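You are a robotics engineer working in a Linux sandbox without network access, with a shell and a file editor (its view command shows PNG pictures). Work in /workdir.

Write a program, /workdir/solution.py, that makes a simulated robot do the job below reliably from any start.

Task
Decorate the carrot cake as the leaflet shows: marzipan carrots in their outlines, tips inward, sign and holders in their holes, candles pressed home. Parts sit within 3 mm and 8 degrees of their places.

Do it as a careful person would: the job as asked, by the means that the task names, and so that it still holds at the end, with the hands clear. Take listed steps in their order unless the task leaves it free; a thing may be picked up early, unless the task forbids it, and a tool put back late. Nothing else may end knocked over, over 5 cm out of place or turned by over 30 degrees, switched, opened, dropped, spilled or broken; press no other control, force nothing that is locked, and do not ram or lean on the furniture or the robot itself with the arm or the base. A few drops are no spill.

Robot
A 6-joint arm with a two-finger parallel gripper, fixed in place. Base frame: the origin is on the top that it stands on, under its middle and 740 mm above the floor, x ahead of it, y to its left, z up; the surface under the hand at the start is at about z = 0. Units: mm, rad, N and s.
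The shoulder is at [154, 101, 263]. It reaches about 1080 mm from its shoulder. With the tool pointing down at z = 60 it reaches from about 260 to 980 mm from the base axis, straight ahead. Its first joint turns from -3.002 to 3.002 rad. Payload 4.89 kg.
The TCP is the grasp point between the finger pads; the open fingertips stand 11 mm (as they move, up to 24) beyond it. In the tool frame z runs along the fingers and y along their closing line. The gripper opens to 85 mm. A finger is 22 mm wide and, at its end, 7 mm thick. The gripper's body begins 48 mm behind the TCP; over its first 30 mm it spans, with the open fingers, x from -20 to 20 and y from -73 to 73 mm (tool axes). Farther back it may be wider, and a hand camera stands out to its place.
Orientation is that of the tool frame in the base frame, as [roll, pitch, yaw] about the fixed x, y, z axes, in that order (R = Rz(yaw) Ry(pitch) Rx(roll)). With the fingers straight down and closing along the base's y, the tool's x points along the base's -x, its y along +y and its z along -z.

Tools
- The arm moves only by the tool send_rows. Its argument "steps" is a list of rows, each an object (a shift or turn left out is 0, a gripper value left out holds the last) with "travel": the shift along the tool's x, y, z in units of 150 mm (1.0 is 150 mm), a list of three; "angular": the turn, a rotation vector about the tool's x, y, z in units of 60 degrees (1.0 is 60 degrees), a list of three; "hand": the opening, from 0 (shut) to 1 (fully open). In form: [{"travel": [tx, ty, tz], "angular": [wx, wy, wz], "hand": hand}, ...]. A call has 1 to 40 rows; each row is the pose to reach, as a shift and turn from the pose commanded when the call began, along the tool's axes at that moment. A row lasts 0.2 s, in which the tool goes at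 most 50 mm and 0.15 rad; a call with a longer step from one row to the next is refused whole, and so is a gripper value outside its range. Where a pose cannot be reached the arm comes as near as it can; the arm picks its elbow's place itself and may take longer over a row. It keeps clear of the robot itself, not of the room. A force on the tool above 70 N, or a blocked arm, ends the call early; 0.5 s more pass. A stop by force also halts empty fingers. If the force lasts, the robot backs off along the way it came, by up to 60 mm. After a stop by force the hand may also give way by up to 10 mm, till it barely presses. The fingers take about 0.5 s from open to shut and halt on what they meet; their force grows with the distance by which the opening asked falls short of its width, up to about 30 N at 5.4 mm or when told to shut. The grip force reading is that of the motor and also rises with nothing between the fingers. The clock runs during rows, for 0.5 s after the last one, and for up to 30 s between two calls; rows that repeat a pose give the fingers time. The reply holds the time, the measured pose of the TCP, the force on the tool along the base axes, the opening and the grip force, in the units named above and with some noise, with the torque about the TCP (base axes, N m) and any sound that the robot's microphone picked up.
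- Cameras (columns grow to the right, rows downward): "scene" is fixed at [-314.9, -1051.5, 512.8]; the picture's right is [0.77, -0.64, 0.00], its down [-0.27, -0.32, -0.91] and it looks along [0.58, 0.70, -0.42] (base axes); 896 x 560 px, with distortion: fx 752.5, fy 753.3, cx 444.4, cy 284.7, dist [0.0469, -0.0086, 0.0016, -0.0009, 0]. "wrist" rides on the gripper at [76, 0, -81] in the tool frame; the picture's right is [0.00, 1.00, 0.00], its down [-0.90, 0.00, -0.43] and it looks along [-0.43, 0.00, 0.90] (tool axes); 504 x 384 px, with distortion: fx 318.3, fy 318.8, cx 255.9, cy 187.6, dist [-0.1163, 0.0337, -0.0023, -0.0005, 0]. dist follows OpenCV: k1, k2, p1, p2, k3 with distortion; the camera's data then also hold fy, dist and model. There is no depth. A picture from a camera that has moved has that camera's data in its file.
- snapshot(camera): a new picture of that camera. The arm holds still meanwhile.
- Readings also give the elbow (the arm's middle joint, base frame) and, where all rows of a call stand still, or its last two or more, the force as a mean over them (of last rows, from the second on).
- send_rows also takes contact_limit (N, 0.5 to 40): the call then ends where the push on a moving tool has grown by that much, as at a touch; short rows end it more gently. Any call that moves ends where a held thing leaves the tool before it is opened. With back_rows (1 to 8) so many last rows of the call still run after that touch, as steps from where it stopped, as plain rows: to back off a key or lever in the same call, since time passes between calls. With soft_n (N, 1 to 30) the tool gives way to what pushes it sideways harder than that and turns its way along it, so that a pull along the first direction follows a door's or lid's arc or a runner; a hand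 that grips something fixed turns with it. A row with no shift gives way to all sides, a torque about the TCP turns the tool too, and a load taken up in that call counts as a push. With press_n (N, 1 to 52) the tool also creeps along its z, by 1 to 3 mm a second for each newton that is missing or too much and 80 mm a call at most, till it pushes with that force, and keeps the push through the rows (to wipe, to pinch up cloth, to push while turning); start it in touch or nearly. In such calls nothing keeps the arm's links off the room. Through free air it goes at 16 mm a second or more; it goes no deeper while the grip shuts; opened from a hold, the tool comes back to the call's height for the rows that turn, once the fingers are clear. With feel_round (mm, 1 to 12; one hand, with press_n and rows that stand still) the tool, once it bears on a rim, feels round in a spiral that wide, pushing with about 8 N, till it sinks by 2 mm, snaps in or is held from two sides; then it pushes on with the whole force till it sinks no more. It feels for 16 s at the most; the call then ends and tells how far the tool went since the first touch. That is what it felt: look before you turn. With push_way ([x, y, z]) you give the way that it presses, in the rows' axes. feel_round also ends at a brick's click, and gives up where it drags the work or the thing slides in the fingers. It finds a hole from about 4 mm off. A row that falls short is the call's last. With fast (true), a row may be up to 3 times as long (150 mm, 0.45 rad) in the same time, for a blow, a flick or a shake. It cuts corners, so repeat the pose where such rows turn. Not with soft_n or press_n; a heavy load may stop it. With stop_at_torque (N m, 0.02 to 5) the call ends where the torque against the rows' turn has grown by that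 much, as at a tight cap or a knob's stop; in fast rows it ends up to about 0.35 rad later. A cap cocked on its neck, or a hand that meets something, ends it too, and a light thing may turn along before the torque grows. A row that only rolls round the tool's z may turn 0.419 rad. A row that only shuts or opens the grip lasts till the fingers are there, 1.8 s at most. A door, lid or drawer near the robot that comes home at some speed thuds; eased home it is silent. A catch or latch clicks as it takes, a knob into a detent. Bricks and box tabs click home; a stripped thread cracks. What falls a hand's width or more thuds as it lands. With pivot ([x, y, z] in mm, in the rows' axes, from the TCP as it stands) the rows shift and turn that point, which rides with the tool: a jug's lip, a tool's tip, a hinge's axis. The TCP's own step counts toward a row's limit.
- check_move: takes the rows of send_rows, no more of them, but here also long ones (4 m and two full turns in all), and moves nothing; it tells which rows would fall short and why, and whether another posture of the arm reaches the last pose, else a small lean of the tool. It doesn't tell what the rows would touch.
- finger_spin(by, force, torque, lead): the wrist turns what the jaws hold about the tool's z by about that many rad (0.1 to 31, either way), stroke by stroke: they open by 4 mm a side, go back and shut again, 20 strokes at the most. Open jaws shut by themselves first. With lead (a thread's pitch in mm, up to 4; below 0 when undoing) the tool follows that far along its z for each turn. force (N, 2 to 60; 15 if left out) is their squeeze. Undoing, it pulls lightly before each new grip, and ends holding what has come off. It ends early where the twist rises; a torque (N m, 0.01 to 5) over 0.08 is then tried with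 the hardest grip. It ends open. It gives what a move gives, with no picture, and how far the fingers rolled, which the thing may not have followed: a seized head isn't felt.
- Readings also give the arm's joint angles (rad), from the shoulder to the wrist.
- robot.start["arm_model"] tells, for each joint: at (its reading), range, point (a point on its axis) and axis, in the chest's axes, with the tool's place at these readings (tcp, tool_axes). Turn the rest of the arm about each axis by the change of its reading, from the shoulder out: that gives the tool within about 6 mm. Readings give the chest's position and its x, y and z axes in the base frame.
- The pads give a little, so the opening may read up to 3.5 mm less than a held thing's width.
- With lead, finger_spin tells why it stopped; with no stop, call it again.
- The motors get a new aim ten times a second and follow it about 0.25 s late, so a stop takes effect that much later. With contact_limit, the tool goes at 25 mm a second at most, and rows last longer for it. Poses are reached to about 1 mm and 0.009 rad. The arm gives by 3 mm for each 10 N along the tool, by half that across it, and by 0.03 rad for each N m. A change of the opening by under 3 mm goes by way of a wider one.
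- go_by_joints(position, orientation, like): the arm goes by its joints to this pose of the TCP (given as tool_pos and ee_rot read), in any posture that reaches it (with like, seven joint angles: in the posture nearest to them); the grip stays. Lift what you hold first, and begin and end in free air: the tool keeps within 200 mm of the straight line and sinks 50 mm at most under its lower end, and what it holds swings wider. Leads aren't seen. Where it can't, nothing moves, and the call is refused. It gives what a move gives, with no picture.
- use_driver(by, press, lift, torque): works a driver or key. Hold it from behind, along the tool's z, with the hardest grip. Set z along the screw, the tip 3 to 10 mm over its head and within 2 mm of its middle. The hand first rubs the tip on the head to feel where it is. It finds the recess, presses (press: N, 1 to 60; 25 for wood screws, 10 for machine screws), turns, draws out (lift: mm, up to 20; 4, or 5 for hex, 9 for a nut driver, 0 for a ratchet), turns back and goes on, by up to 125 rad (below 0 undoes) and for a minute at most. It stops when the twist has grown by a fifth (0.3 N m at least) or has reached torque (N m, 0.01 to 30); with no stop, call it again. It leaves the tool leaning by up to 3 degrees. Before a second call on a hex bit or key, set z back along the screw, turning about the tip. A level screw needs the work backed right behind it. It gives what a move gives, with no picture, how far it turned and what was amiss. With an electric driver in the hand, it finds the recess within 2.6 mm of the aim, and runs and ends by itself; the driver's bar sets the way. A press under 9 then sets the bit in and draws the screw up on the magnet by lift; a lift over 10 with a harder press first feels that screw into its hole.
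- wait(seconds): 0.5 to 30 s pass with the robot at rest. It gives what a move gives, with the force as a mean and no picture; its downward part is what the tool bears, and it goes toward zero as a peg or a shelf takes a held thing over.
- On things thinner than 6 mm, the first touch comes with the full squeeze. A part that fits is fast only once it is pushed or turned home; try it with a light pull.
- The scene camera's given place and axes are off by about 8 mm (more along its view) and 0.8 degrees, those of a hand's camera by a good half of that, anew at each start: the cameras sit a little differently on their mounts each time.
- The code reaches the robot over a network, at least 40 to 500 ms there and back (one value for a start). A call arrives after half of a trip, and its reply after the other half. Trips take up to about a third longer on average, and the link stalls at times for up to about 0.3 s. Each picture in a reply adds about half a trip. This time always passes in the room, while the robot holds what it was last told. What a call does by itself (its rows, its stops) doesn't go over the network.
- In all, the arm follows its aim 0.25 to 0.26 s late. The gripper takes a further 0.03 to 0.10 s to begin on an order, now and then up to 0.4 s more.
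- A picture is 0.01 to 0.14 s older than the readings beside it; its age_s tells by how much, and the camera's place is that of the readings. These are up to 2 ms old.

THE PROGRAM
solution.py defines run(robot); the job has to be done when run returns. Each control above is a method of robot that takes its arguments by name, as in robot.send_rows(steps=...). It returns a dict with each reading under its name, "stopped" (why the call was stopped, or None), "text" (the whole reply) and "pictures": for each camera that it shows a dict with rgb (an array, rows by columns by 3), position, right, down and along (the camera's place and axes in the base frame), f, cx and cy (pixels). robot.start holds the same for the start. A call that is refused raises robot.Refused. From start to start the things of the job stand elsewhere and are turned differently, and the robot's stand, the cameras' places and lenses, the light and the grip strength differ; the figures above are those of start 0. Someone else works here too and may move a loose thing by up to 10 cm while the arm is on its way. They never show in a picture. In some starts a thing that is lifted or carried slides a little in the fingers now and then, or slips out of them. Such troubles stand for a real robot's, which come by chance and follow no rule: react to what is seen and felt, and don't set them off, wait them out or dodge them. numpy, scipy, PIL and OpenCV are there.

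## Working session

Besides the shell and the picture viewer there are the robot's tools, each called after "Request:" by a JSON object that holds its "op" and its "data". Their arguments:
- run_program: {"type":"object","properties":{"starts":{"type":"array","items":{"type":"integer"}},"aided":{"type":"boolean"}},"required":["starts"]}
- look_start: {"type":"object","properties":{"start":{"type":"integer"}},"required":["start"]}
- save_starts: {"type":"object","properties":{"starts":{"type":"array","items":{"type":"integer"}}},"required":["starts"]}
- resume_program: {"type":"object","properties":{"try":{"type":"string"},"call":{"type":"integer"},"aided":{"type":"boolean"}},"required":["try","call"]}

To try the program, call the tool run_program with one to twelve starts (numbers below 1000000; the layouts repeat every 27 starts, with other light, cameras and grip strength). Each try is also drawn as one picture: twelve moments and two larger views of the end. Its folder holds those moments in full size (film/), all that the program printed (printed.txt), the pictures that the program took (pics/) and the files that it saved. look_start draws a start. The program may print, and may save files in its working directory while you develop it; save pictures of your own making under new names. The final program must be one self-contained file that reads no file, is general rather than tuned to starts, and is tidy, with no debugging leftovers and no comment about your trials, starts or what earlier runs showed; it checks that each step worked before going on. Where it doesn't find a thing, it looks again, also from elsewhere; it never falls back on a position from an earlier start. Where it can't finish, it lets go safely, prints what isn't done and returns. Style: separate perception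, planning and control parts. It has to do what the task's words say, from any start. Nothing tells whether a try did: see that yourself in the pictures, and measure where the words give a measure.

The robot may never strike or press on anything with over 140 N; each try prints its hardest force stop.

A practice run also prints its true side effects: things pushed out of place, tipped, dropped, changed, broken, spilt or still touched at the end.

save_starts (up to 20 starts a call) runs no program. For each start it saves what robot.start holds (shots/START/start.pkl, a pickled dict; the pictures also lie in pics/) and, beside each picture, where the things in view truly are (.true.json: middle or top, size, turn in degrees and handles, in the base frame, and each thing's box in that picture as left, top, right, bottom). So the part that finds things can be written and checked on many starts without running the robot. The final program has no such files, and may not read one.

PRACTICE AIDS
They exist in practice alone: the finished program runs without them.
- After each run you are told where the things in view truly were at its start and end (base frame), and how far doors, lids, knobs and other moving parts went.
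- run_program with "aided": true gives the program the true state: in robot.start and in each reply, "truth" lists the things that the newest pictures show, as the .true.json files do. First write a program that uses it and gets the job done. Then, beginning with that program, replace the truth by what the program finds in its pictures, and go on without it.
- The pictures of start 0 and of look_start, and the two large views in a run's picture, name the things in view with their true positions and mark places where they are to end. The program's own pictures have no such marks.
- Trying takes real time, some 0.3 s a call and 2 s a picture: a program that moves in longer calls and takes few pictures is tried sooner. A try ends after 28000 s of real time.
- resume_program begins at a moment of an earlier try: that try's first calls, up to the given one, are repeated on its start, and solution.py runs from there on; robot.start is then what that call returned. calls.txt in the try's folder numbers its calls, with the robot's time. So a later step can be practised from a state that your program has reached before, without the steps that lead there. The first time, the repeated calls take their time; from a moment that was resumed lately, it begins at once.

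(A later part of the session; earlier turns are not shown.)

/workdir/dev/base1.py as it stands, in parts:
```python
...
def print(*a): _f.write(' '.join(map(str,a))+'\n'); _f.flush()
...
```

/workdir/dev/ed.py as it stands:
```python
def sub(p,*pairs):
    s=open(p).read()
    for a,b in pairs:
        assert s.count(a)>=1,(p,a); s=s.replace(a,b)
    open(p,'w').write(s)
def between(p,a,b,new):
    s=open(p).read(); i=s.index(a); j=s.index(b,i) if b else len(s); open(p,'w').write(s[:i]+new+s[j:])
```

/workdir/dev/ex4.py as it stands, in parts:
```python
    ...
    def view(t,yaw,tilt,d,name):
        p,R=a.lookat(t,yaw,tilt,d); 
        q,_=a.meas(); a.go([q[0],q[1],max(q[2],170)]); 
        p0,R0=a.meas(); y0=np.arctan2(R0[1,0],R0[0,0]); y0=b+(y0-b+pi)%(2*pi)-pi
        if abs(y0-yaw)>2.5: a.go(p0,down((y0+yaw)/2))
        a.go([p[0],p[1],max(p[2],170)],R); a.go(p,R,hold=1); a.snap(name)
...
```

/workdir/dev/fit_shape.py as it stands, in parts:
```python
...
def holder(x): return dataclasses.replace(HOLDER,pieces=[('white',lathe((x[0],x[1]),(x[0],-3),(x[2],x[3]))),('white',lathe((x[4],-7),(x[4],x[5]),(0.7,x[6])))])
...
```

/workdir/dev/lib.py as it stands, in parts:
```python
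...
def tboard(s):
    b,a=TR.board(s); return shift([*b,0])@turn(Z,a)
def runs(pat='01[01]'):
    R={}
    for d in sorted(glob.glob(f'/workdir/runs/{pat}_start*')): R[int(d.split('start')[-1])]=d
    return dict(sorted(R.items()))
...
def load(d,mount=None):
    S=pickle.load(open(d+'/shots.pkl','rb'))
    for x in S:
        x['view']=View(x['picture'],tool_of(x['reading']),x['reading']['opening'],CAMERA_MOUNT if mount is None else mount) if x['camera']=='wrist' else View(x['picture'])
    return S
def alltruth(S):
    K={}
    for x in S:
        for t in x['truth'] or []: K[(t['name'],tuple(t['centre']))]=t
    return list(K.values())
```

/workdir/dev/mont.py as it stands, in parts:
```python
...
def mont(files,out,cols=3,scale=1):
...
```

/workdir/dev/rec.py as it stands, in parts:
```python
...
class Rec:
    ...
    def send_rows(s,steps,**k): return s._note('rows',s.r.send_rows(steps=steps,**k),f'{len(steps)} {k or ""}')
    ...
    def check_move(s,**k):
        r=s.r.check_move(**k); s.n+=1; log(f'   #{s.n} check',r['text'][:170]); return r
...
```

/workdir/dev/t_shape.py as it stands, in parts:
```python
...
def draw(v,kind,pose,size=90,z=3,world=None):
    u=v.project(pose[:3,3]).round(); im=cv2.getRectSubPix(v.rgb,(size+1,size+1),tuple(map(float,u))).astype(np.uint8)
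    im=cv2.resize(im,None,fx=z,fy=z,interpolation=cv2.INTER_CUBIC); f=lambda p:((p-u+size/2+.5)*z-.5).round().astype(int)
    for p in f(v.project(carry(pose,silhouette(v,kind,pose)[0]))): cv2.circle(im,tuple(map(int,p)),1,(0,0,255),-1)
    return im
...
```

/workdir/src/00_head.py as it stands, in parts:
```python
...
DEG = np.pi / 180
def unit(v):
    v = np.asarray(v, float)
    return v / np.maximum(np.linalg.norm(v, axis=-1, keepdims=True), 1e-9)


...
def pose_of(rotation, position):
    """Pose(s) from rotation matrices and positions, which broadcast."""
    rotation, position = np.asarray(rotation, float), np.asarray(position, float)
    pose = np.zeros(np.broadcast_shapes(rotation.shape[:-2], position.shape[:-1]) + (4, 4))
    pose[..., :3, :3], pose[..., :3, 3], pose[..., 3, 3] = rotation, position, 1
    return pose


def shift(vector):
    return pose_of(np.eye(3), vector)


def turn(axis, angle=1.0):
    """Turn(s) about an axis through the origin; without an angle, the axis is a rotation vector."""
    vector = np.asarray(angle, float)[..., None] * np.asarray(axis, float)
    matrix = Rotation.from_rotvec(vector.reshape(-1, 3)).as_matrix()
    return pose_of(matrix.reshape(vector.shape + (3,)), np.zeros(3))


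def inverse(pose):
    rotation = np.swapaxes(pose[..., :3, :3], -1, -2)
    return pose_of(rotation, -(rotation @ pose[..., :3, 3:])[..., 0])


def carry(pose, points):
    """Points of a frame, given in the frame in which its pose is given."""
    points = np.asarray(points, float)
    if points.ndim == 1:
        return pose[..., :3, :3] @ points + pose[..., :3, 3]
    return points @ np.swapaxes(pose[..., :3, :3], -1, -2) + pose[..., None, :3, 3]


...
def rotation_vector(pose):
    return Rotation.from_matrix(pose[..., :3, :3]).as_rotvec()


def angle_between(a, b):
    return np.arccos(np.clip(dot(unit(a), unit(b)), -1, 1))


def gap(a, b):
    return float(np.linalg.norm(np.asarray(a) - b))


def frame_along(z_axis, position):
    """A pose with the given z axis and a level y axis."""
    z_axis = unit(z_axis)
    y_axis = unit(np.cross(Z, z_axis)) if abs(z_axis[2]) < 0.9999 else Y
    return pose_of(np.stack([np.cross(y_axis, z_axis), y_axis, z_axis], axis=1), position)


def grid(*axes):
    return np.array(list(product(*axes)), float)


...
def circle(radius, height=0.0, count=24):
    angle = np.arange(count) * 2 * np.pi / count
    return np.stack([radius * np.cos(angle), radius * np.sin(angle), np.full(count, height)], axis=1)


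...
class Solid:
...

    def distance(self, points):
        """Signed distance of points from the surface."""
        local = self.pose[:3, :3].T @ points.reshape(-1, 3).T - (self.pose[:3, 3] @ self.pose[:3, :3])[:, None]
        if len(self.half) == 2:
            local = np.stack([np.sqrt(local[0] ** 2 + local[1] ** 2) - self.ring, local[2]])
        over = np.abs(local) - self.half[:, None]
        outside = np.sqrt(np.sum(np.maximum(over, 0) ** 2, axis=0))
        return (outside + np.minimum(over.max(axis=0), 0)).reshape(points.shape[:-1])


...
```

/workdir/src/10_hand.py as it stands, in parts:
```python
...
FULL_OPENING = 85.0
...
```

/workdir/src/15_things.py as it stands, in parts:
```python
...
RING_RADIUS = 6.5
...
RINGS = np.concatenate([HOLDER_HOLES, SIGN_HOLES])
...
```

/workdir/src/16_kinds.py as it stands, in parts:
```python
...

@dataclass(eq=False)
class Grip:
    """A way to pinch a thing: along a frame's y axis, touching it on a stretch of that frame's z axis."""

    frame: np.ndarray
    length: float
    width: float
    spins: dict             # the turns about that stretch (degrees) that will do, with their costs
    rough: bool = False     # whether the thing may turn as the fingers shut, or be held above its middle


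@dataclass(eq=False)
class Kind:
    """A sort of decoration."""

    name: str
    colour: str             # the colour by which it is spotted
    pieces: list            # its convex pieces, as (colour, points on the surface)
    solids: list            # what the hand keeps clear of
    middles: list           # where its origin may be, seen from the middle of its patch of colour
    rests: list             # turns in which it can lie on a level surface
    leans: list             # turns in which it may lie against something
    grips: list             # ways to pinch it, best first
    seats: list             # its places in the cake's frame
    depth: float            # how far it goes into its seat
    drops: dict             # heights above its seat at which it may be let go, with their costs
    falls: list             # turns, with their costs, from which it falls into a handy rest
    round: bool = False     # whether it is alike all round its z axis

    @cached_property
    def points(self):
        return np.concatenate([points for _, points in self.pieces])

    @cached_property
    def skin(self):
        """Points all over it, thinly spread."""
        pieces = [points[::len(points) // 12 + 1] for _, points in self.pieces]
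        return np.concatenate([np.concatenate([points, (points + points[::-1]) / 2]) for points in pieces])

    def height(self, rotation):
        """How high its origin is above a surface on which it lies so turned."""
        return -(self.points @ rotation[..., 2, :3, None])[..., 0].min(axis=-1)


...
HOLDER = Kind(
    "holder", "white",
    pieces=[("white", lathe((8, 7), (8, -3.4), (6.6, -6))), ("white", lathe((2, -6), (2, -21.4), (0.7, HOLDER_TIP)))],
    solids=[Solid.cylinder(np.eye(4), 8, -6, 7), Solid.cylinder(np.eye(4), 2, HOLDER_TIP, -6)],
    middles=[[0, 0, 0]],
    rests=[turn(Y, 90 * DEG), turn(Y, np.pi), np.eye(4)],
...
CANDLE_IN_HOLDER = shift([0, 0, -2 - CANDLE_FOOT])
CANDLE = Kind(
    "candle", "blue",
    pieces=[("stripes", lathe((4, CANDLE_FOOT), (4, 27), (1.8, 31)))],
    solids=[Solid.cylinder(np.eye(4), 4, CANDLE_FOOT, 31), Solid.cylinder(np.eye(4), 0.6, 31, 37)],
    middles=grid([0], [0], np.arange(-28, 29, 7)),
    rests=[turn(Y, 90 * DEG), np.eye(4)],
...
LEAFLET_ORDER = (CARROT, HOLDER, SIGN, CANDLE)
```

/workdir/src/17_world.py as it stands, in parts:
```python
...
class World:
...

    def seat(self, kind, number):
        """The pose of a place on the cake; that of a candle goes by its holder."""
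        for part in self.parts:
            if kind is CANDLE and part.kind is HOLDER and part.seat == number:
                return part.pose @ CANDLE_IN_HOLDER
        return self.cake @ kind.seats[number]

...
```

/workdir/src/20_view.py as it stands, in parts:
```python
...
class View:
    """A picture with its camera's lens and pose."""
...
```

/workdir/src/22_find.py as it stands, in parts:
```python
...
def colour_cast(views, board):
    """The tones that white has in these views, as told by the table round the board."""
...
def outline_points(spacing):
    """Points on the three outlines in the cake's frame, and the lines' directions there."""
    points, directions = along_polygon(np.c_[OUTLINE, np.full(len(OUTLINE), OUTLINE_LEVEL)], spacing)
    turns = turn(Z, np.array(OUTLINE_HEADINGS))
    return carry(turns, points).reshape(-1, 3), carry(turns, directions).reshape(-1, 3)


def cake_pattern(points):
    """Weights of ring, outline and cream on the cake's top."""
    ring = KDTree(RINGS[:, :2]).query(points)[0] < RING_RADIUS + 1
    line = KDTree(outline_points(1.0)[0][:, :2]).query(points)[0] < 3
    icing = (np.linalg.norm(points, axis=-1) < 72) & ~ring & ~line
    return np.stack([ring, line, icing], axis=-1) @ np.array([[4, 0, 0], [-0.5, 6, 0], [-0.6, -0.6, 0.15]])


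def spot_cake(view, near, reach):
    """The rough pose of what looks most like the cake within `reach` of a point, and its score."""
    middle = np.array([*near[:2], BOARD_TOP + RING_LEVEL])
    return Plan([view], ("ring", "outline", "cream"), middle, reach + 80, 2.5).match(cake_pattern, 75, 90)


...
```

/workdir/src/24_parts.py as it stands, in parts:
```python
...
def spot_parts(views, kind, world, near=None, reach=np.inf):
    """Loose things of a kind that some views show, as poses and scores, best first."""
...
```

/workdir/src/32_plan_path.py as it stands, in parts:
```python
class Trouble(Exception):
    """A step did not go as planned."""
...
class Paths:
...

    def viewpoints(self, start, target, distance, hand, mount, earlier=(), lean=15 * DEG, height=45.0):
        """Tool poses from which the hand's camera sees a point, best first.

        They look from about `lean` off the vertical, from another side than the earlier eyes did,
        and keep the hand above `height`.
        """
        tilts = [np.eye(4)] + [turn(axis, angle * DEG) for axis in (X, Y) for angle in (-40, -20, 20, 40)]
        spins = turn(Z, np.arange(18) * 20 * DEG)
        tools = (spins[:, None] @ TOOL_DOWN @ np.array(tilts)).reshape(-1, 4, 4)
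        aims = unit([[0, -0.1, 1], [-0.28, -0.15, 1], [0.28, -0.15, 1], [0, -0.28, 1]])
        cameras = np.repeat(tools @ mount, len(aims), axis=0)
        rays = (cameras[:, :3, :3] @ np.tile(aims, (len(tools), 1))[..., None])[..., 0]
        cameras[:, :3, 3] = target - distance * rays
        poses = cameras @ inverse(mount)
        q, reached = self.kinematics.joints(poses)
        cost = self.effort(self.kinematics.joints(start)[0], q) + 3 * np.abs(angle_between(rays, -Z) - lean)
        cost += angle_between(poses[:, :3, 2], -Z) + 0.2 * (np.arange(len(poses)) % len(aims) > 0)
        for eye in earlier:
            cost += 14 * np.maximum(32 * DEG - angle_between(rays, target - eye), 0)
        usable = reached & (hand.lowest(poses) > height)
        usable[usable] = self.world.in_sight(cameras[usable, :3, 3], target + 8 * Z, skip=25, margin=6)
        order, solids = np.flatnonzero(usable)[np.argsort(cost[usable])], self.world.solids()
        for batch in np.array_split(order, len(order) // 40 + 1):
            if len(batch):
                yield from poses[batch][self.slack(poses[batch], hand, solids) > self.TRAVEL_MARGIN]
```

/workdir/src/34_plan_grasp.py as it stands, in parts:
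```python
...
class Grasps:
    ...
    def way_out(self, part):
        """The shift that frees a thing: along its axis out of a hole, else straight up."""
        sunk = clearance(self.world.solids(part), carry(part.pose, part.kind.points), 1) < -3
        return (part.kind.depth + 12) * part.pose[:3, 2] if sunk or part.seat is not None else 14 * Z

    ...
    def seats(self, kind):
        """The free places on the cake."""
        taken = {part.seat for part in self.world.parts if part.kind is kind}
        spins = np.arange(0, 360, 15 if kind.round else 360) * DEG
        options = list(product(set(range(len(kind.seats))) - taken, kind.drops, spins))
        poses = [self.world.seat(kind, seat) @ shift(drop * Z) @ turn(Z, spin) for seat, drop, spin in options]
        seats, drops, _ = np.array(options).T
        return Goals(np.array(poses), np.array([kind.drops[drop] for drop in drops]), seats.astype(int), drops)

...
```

```bash
cd /workdir && ./py - <<'E'
from ed import *
sub('src/00_head.py',('''    def distance(self, points):
        """Signed''','''    def points(self):
        """A few points all over the surface."""
        if len(self.half) == 3:
            return carry(self.pose, grid(*[(-1, 0, 1)] * 3) * self.half)
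        return carry(self.pose, np.concatenate([circle(self.half[0], end * self.half[1], 8) for end in (-1, 0, 1)]))

    def distance(self, points):
        """Signed'''))
between('src/16_kinds.py','        """Points all over it, thinly','    def height','''        return np.concatenate([solid.points() for solid in self.solids])

''')
sub('src/34_plan_grasp.py',("carry(part.pose, part.kind.points), 1) < -3","carry(part.pose, part.kind.skin), 1) < -7"))
between('src/17_world.py','@dataclass(eq=False)\nclass Part','    def seat(','''@dataclass(eq=False)
class Part:
    """A thing to put on the cake. Its seat is the place on the cake in which it was seen to sit."""

    kind: Kind
    pose: np.ndarray
    seat: int = None
    failures: int = 0

    @property
    def position(self):
        return self.pose[:3, 3]


@dataclass
class World:
    """What is known of the things on the table; the pose of the held one is in the tool's frame."""

    board: np.ndarray
    cake: np.ndarray = None
    parts: list = field(default_factory=list)
    held: Part = None

    def loose(self, kind):
        return [part for part in self.parts if part.kind is kind and part.seat is None]

    def seated(self, kind=None):
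        return [part for part in self.parts if kind in (None, part.kind) and part.seat is not None]

    def wanted(self, kind):
        """How many of a kind the cake still lacks."""
        return len(kind.seats) - len(self.seated(kind))

    def move_cake(self, pose):
        for part in self.seated():
            part.pose = pose @ inverse(self.cake) @ part.pose
        self.cake = pose

''')
sub('src/17_world.py',('''        for part in self.parts:
            if kind is CANDLE and part.kind is HOLDER and part.seat == number:
                return part.pose @ CANDLE_IN_HOLDER
''','''        for holder in self.seated(HOLDER):
            if kind is CANDLE and holder.seat == number:
                return holder.pose @ CANDLE_IN_HOLDER
'''))
sub('src/34_plan_grasp.py',("{part.seat for part in self.world.parts if part.kind is kind}","{part.seat for part in self.world.seated(kind)}"),
 (" if sunk or part.seat is not None else"," if sunk else"))
# viewpoints: earlier views, roll variety
sub('src/32_plan_path.py',("earlier=(), lean=15 * DEG, height=45.0):","earlier=(), lean=15 * DEG, height=45.0, roll=0.0):"),
('''        They look from about `lean` off the vertical, from another side than the earlier eyes did,
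        and keep the hand above `height`.''','''        They look from about `lean` off the vertical and keep the hand above `height`. They look from
        another side than the earlier views did, with the camera turned by at least `roll` from those.'''),
('''        for eye in earlier:
            cost += 14 * np.maximum(32 * DEG - angle_between(rays, target - eye), 0)
''','''        for view in earlier:
            cost += 14 * np.maximum(38 * DEG - angle_between(rays, target - view.eye), 0)
            cost += 6 * np.maximum(roll - np.linalg.norm(rotation_vector(inverse(view.camera) @ cameras), axis=1), 0)
'''))
E
cat > src/40_arm.py <<'E'


# ======================================================================================
# Control
# ======================================================================================


class Arm:
    """Moves the tool along poses given in the base frame, and reads the robot's senses."""

    def __init__(self, robot):
        self.robot, self.reading = robot, robot.start
        self.order = FULL_OPENING
        self.heard = ""

    @property
    def pose(self):
        return pose_of(Rotation.from_euler("xyz", self.reading["ee_rot"]).as_matrix(), self.reading["tool_pos"])

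    @property
    def opening(self):
        return float(self.reading["opening"])

    @property
    def holding(self):
        return self.order == 0 and self.opening > 1.5

    def _steps(self, poses):
        """Rows for poses; their rotation vectors run on past half a turn without a jump."""
        moves = inverse(self.pose) @ poses
        steps, last = [], np.zeros(3)
        for move, vector in zip(moves, rotation_vector(moves)):
            last = min(vector, vector - 2 * np.pi * unit(vector), key=lambda option: gap(option, last))
            steps.append({"travel": (move[:3, 3] / 150).tolist(), "angular": (last / (60 * DEG)).tolist(),
                          "hand": self.order / FULL_OPENING})
        return steps

    def _send(self, steps, **options):
        """Sends rows, and tells whether they were cut short."""
        try:
            self.reading = self.robot.send_rows(steps=steps, **options)
        except self.robot.Refused as refusal:
            raise Trouble(f"a move was refused: {refusal}") from refusal
        self.heard += "".join(line for line in self.reading["text"].splitlines() if "heard" in line)
        return bool(self.reading["stopped"]) or "out of reach" in self.reading["text"]

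    def allows(self, poses):
        """Whether the robot itself finds all these poses in reach, one after the other."""
        chosen = np.unique(np.linspace(0, len(poses) - 1, 40).round().astype(int))
        try:
            return "fall short" not in self.robot.check_move(steps=self._steps(poses[chosen]))["text"]
        except self.robot.Refused:
            return False

    def follow(self, poses):
        """Goes through poses in free air."""
        while len(poses):
            turned = np.linalg.norm(rotation_vector(inverse(self.pose) @ poses[:39]), axis=1)
            count = max(int(np.cumprod(turned < 2.0).sum()), 1)
            steps, poses = self._steps(poses[:count]), poses[count:]
            if self._send(steps if len(poses) else steps + steps[-1:]):
                raise Trouble(f"a move ended early: {self.reading['stopped'] or 'out of reach'}")

    def glide(self, goal, stride=12.0):
        """Goes straight to a pose in free air."""
        self.follow(straight(self.pose, goal, stride))

    def settle(self, goal, point):
        """Shifts the tool until a point that rides with it is where it would be at the goal."""
        for _ in range(4):
            miss = carry(goal, point) - carry(self.pose, point)
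            if np.linalg.norm(miss) < 0.25:
                break
            self.follow(straight(self.pose, shift(miss) @ self.pose, 5.0))

    def feel(self, vector, limit, stride=1.0):
        """Shifts the tool slowly until its push has grown by `limit` N, and tells whether it did."""
        poses = straight(self.pose, shift(vector) @ self.pose, max(stride, np.linalg.norm(vector) / 38))
        steps = self._steps(poses)
        return self._send(steps + steps[-1:], contact_limit=limit)

    def open(self, opening):
        if abs(opening - self.order) > 0.5:
            self.order = opening
            self._send(self._steps(self.pose[None]))

    def shut(self):
        self.open(0)

    def snapshot(self, mount):
        picture = self.robot.snapshot(camera="wrist")["pictures"]["wrist"]
        return View(picture, self.pose, self.opening, mount)

    def overview(self):
        return View(self.robot.snapshot(camera="scene")["pictures"]["scene"])
E
./py - <<'E'
from ed import *
sub('src/00_head.py',('''def frame_along(''','''def straight(start, goal, stride):
    """Poses from after the start to the goal, at most `stride` mm and 0.1 rad apart."""
    move = inverse(start) @ goal
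    count = int(max(np.linalg.norm(move[:3, 3]) / stride, np.linalg.norm(rotation_vector(move)) / 0.1)) + 1
    shares = np.arange(1, count + 1)[:, None] / count
    return start @ shift(shares * move[:3, 3]) @ turn(shares * rotation_vector(move))


def frame_along('''))
between('src/22_find.py','def cake_pattern','def spot_cake','''def cake_pattern(points):
    """Weights of ring, outline and cream on the cake's top; it may be decorated or bare."""
    ring = KDTree(RINGS[:, :2]).query(points)[0] < RING_RADIUS + 1
    line = KDTree(outline_points(1.0)[0][:, :2]).query(points)[0]
    icing = (np.linalg.norm(points, axis=-1) < 72) & ~ring & (line > 3)
    areas = np.stack([ring, line < 3, icing, icing & (line > 11)], axis=-1)
    return areas @ np.array([[4, 0, 0], [0, 6, 0], [0, -0.6, 0.15], [-0.8, 0, 0]])


''')
E
cat > dev/t_surv.py <<'E'
from lib import *
C=pickle.load(open('dev/cal.pkl','rb')); NM={'carrot':'marzipan carrot','holder':'candle holder','sign':'birthday sign','candle':'birthday candle'}
K={k.name:k for k in LEAFLET_ORDER}[sys.argv[1]]; TP=[];ims=[]
from t_shape import draw
for s,d in runs().items():
    S=load(d,C[s][0]); w=World(tboard(s),C[s][1]); cast=colour_cast([x['view'] for x in S[:5]],w.board)
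    T=[np.array(t['centre']) for t in alltruth(S) if t['name']==NM[K.name]]; best=[0]*len(T); FP=[]; t0=time.time()
    for x in S[:5]:
        v=x['view']; v.cast=cast
        for p,sc in spot_parts([v],K,w):
            e=[gap(p[:3,3],t) for t in T]; i=int(np.argmin(e))
            if e[i]<25: best[i]=max(best[i],sc)
            elif sc>0.3: FP.append((round(float(sc),2),carry(inverse(w.board),p[:3,3]).round().tolist())); ims.append(draw(v,K,p,size=50))
    print(s,np.array(best),FP,'%.0fs'%(time.time()-t0),flush=True)
if ims: mont(ims[:60],f'pics/{K.name}.png',10,1)
E
(./py dev/t_surv.py carrot > /tmp/p1.txt 2>&1; ./py dev/t_cal.py | cut -c1-60 > /tmp/p3.txt) & ./py dev/t_surv.py holder > /tmp/p2.txt 2>&1; wait; cat /tmp/p1.txt /tmp/p2.txt /tmp/p3.txt | cut -c1-250
```

```text
0 [0.91 0.96 0.95] [] 3s
1 [0.   0.94 0.95] [] 2s
2 [0.96 0.94 0.8 ] [] 2s
3 [0.84 0.92 0.97] [] 2s
5 [0.86 0.95 0.83] [] 2s
6 [0.81 0.98 0.97] [] 2s
8 [0.92 0.79 0.88] [] 2s
9 [0.9  0.9  0.88] [] 2s
10 [0.91 0.94 0.91] [] 2s
11 [0.95 0.92 0.95] [] 2s
12 [0.96 0.9  0.9 ] [] 1s
13 [0.95 0.97 0.99] [] 2s
14 [0.87 0.91 0.98] [] 1s
18 [0.84 0.59 0.92] [] 1s
19 [0.89 0.92 0.19] [] 1s
20 [0.96 0.99 0.8 ] [] 1s
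0 [0.81 0.64 0.97 0.91] [(0.48, [-61.0, 48.0, 91.0]), (0.45, [-72.0, 30.0, 91.0]), (0.45, [-44.0, 65.0, 93.0]), (0.43, [-32.0, 72.0, 91.0]), (0.39, [-25.0, -77.0, 94.0]), (0.38, [-63.0, -52.0, 91.0]), (0.37, [-11.0, 79.0, 91.0]), (0.37, [-47.0, -65.0
1 [0.67 0.63 0.87 0.87] [(0.41, [-33.0, -70.0, 91.0]), (0.38, [-66.0, -46.0, 91.0]), (0.32, [-25.0, 82.0, 90.0]), (0.32, [-103.0, -213.0, 30.0]), (0.32, [159.0, 169.0, 26.0]), (0.31, [23.0, 71.0, 91.0]), (0.35, [144.0, 137.0, 38.0]), (0.36, [-57.0, 9
2 [0.93 0.8  0.93 0.98] [(0.45, [0.0, 13.0, 102.0]), (0.4, [165.0, -10.0, 15.0]), (0.38, [164.0, 34.0, 13.0]), (0.38, [15.0, -42.0, 91.0]), (0.31, [162.0, -46.0, 17.0]), (0.3, [-130.0, 61.0, 32.0]), (0.42, [12.0, 26.0, 85.0]), (0.37, [165.0, 202.0, 1
3 [0.94 0.97 0.98 0.96] [(0.33, [166.0, 2.0, 15.0]), (0.31, [4.0, -84.0, 94.0]), (0.3, [163.0, 128.0, 18.0]), (0.35, [167.0, 24.0, 20.0]), (0.3, [-24.0, -2.0, 89.0]), (0.35, [163.0, -121.0, 30.0]), (0.31, [162.0, 20.0, 29.0]), (0.3, [162.0, -6.0, 31.
5 [0.93 0.88 0.92 0.89] [(0.49, [-33.0, -76.0, 92.0]), (0.43, [-10.0, 74.0, 91.0]), (0.42, [-43.0, 69.0, 94.0]), (0.4, [-33.0, 75.0, 93.0]), (0.36, [-4.0, -77.0, 94.0]), (0.34, [58.0, -207.0, 31.0]), (0.34, [164.0, 54.0, 12.0]), (0.32, [-47.0, 58.0, 
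6 [0.9  0.98 0.8  0.89] [(0.47, [-62.0, 45.0, 92.0]), (0.46, [-50.0, -61.0, 91.0]), (0.46, [-25.0, -74.0, 91.0]), (0.45, [-45.0, 61.0, 91.0]), (0.45, [29.0, -73.0, 91.0]), (0.45, [-3.0, -79.0, 91.0]), (0.44, [-24.0, 71.0, 91.0]), (0.43, [-70.0, 29.0,
8 [0.97 0.9  0.67 0.91] [(0.52, [-122.0, -77.0, 91.0]), (0.46, [-165.0, -3.0, 103.0]), (0.46, [-118.0, 56.0, 103.0]), (0.43, [-169.0, 16.0, 103.0]), (0.39, [-178.0, -21.0, 85.0]), (0.34, [-76.0, 10.0, 89.0]), (0.34, [-119.0, 145.0, 17.0]), (0.32, [16
9 [0.97 0.76 0.9  0.85] [(0.4, [-168.0, 4.0, 103.0]), (0.38, [-187.0, 29.0, 91.0]), (0.37, [-183.0, -14.0, 91.0]), (0.34, [-188.0, 7.0, 91.0]), (0.33, [-173.0, -33.0, 91.0]), (0.42, [-187.0, 37.0, 91.0]), (0.38, [-194.0, 75.0, 33.0]), (0.37, [-187.0,
10 [0.81 1.   1.   0.97] [(0.4, [-124.0, 29.0, 105.0]), (0.38, [164.0, 7.0, 14.0]), (0.37, [163.0, 44.0, 14.0]), (0.32, [-159.0, -48.0, 90.0]), (0.31, [-163.0, -34.0, 85.0]), (0.46, [-109.0, 32.0, 108.0]), (0.43, [-178.0, 80.0, 82.0]), (0.36, [-201.0
11 [0.76 0.95 0.89 0.52] [(0.4, [14.0, 71.0, 91.0]), (0.34, [-14.0, -76.0, 94.0]), (0.33, [-13.0, 78.0, 91.0]), (0.32, [-31.0, 73.0, 91.0]), (0.3, [-58.0, 57.0, 84.0])] 14s
12 [0.87 0.5  0.96 0.91] [(0.55, [-227.0, 35.0, 77.0]), (0.52, [-156.0, -13.0, 101.0]), (0.52, [-183.0, 101.0, 81.0]), (0.43, [-79.0, 32.0, 42.0]), (0.37, [-130.0, -40.0, 35.0]), (0.35, [-230.0, 55.0, 81.0]), (0.35, [-120.0, 128.0, 36.0]), (0.34, [16
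13 [0.71 0.99 0.79 0.82] [(0.45, [-53.0, 60.0, 91.0]), (0.4, [-26.0, 68.0, 91.0]), (0.4, [165.0, -99.0, 17.0]), (0.39, [33.0, -65.0, 91.0]), (0.35, [-63.0, 51.0, 95.0]), (0.34, [-122.0, 140.0, 18.0]), (0.33, [-71.0, 40.0, 92.0]), (0.32, [-78.0, 22.0,
14 [0.98 0.99 0.94 0.97] [(0.4, [-65.0, 48.0, 92.0]), (0.39, [13.0, -73.0, 92.0]), (0.38, [-17.0, 74.0, 96.0]), (0.37, [-53.0, 60.0, 92.0]), (0.32, [165.0, -108.0, 16.0]), (0.3, [-40.0, -71.0, 93.0]), (0.48, [166.0, 64.0, 17.0]), (0.44, [162.0, 20.0,
18 [0.96 0.87 0.81 0.94] [(0.49, [-34.0, -72.0, 92.0]), (0.46, [-80.0, 6.0, 92.0]), (0.45, [-12.0, -74.0, 92.0]), (0.45, [-64.0, 2.0, 104.0]), (0.44, [-5.0, -55.0, 89.0]), (0.44, [163.0, 198.0, 12.0]), (0.43, [57.0, -212.0, 31.0]), (0.42, [-59.0, -56
19 [0.83 0.88 0.69 0.92] [(0.42, [167.0, 32.0, 17.0]), (0.42, [166.0, -24.0, 19.0]), (0.4, [-52.0, 60.0, 91.0]), (0.38, [6.0, -213.0, 33.0]), (0.38, [-23.0, 72.0, 94.0]), (0.31, [22.0, -75.0, 94.0]), (0.33, [-75.0, -27.0, 94.0]), (0.33, [91.0, 17.0, 
20 [0.95 0.81 0.79 0.65] [(0.43, [-53.0, 64.0, 92.0]), (0.43, [-27.0, 76.0, 95.0]), (0.43, [-67.0, 47.0, 91.0]), (0.42, [-43.0, 70.0, 91.0]), (0.42, [-45.0, -68.0, 90.0]), (0.4, [-60.0, -57.0, 88.0]), (0.38, [-58.0, 54.0, 91.0]), (0.38, [-80.0, -29.0
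0 sc 0.31 [4, 17, 12, 16] | cake [0.16 0.05] 78.86 [-0.01 -0
1 sc 0.26 [0, 14, 1, 5] | cake [0.23 0.16] 78.81 [ 0.04  0.0
2 sc 0.21 [7, 24, 14, 17] | cake [0.04 0.03] 78.43 [-0.03 -0
3 sc 0.30 [15, 0, 13, 0] | cake [-0.29 -0.34] 78.68 [ 0.09 -
5 sc 0.30 [10, 21, 31, 2] | cake [0.1  0.02] 78.75 [ 0.08  0
6 sc 0.29 [13, 13, 6, 16] | cake [-0.12  0.23] 78.73 [0.02 0
8 sc 0.26 [40, 43, 73, 46] | cake [0.32 0.7 ] 78.9 [-0.04  0
9 sc 0.30 [7, 10, 45, 22] | cake [ 0.37 -0.09] 78.91 [-0.07 
10 sc 0.14 [1, 8, 12, 0] | cake [-3.83 -0.11] 76.49 [0.83 6.
11 sc 0.32 [11, 1, 36, 3] | cake [0.01 0.22] 78.71 [-0.04  0
12 sc 0.15 [14, 6, 12, 12] | cake [0.2  3.44] 76.11 [-1.37 -
13 sc 0.28 [13, 0, 0, 1] | cake [ 0.03 -0.2 ] 78.64 [-0.01  
14 sc 0.31 [26, 16, 1, 16] | cake [ 0.34 -0.46] 79.28 [ 0.09
18 sc 0.24 [9, 1, 17, 8] | cake [ 0.1  -0.12] 79.66 [-0.02  
19 sc 0.29 [22, 12, 36, 18] | cake [0.26 0.16] 78.54 [-0.17 
20 sc 0.30 [26, 21, 43, 30] | cake [-0.02  0.  ] 78.49 [ 0.0
```

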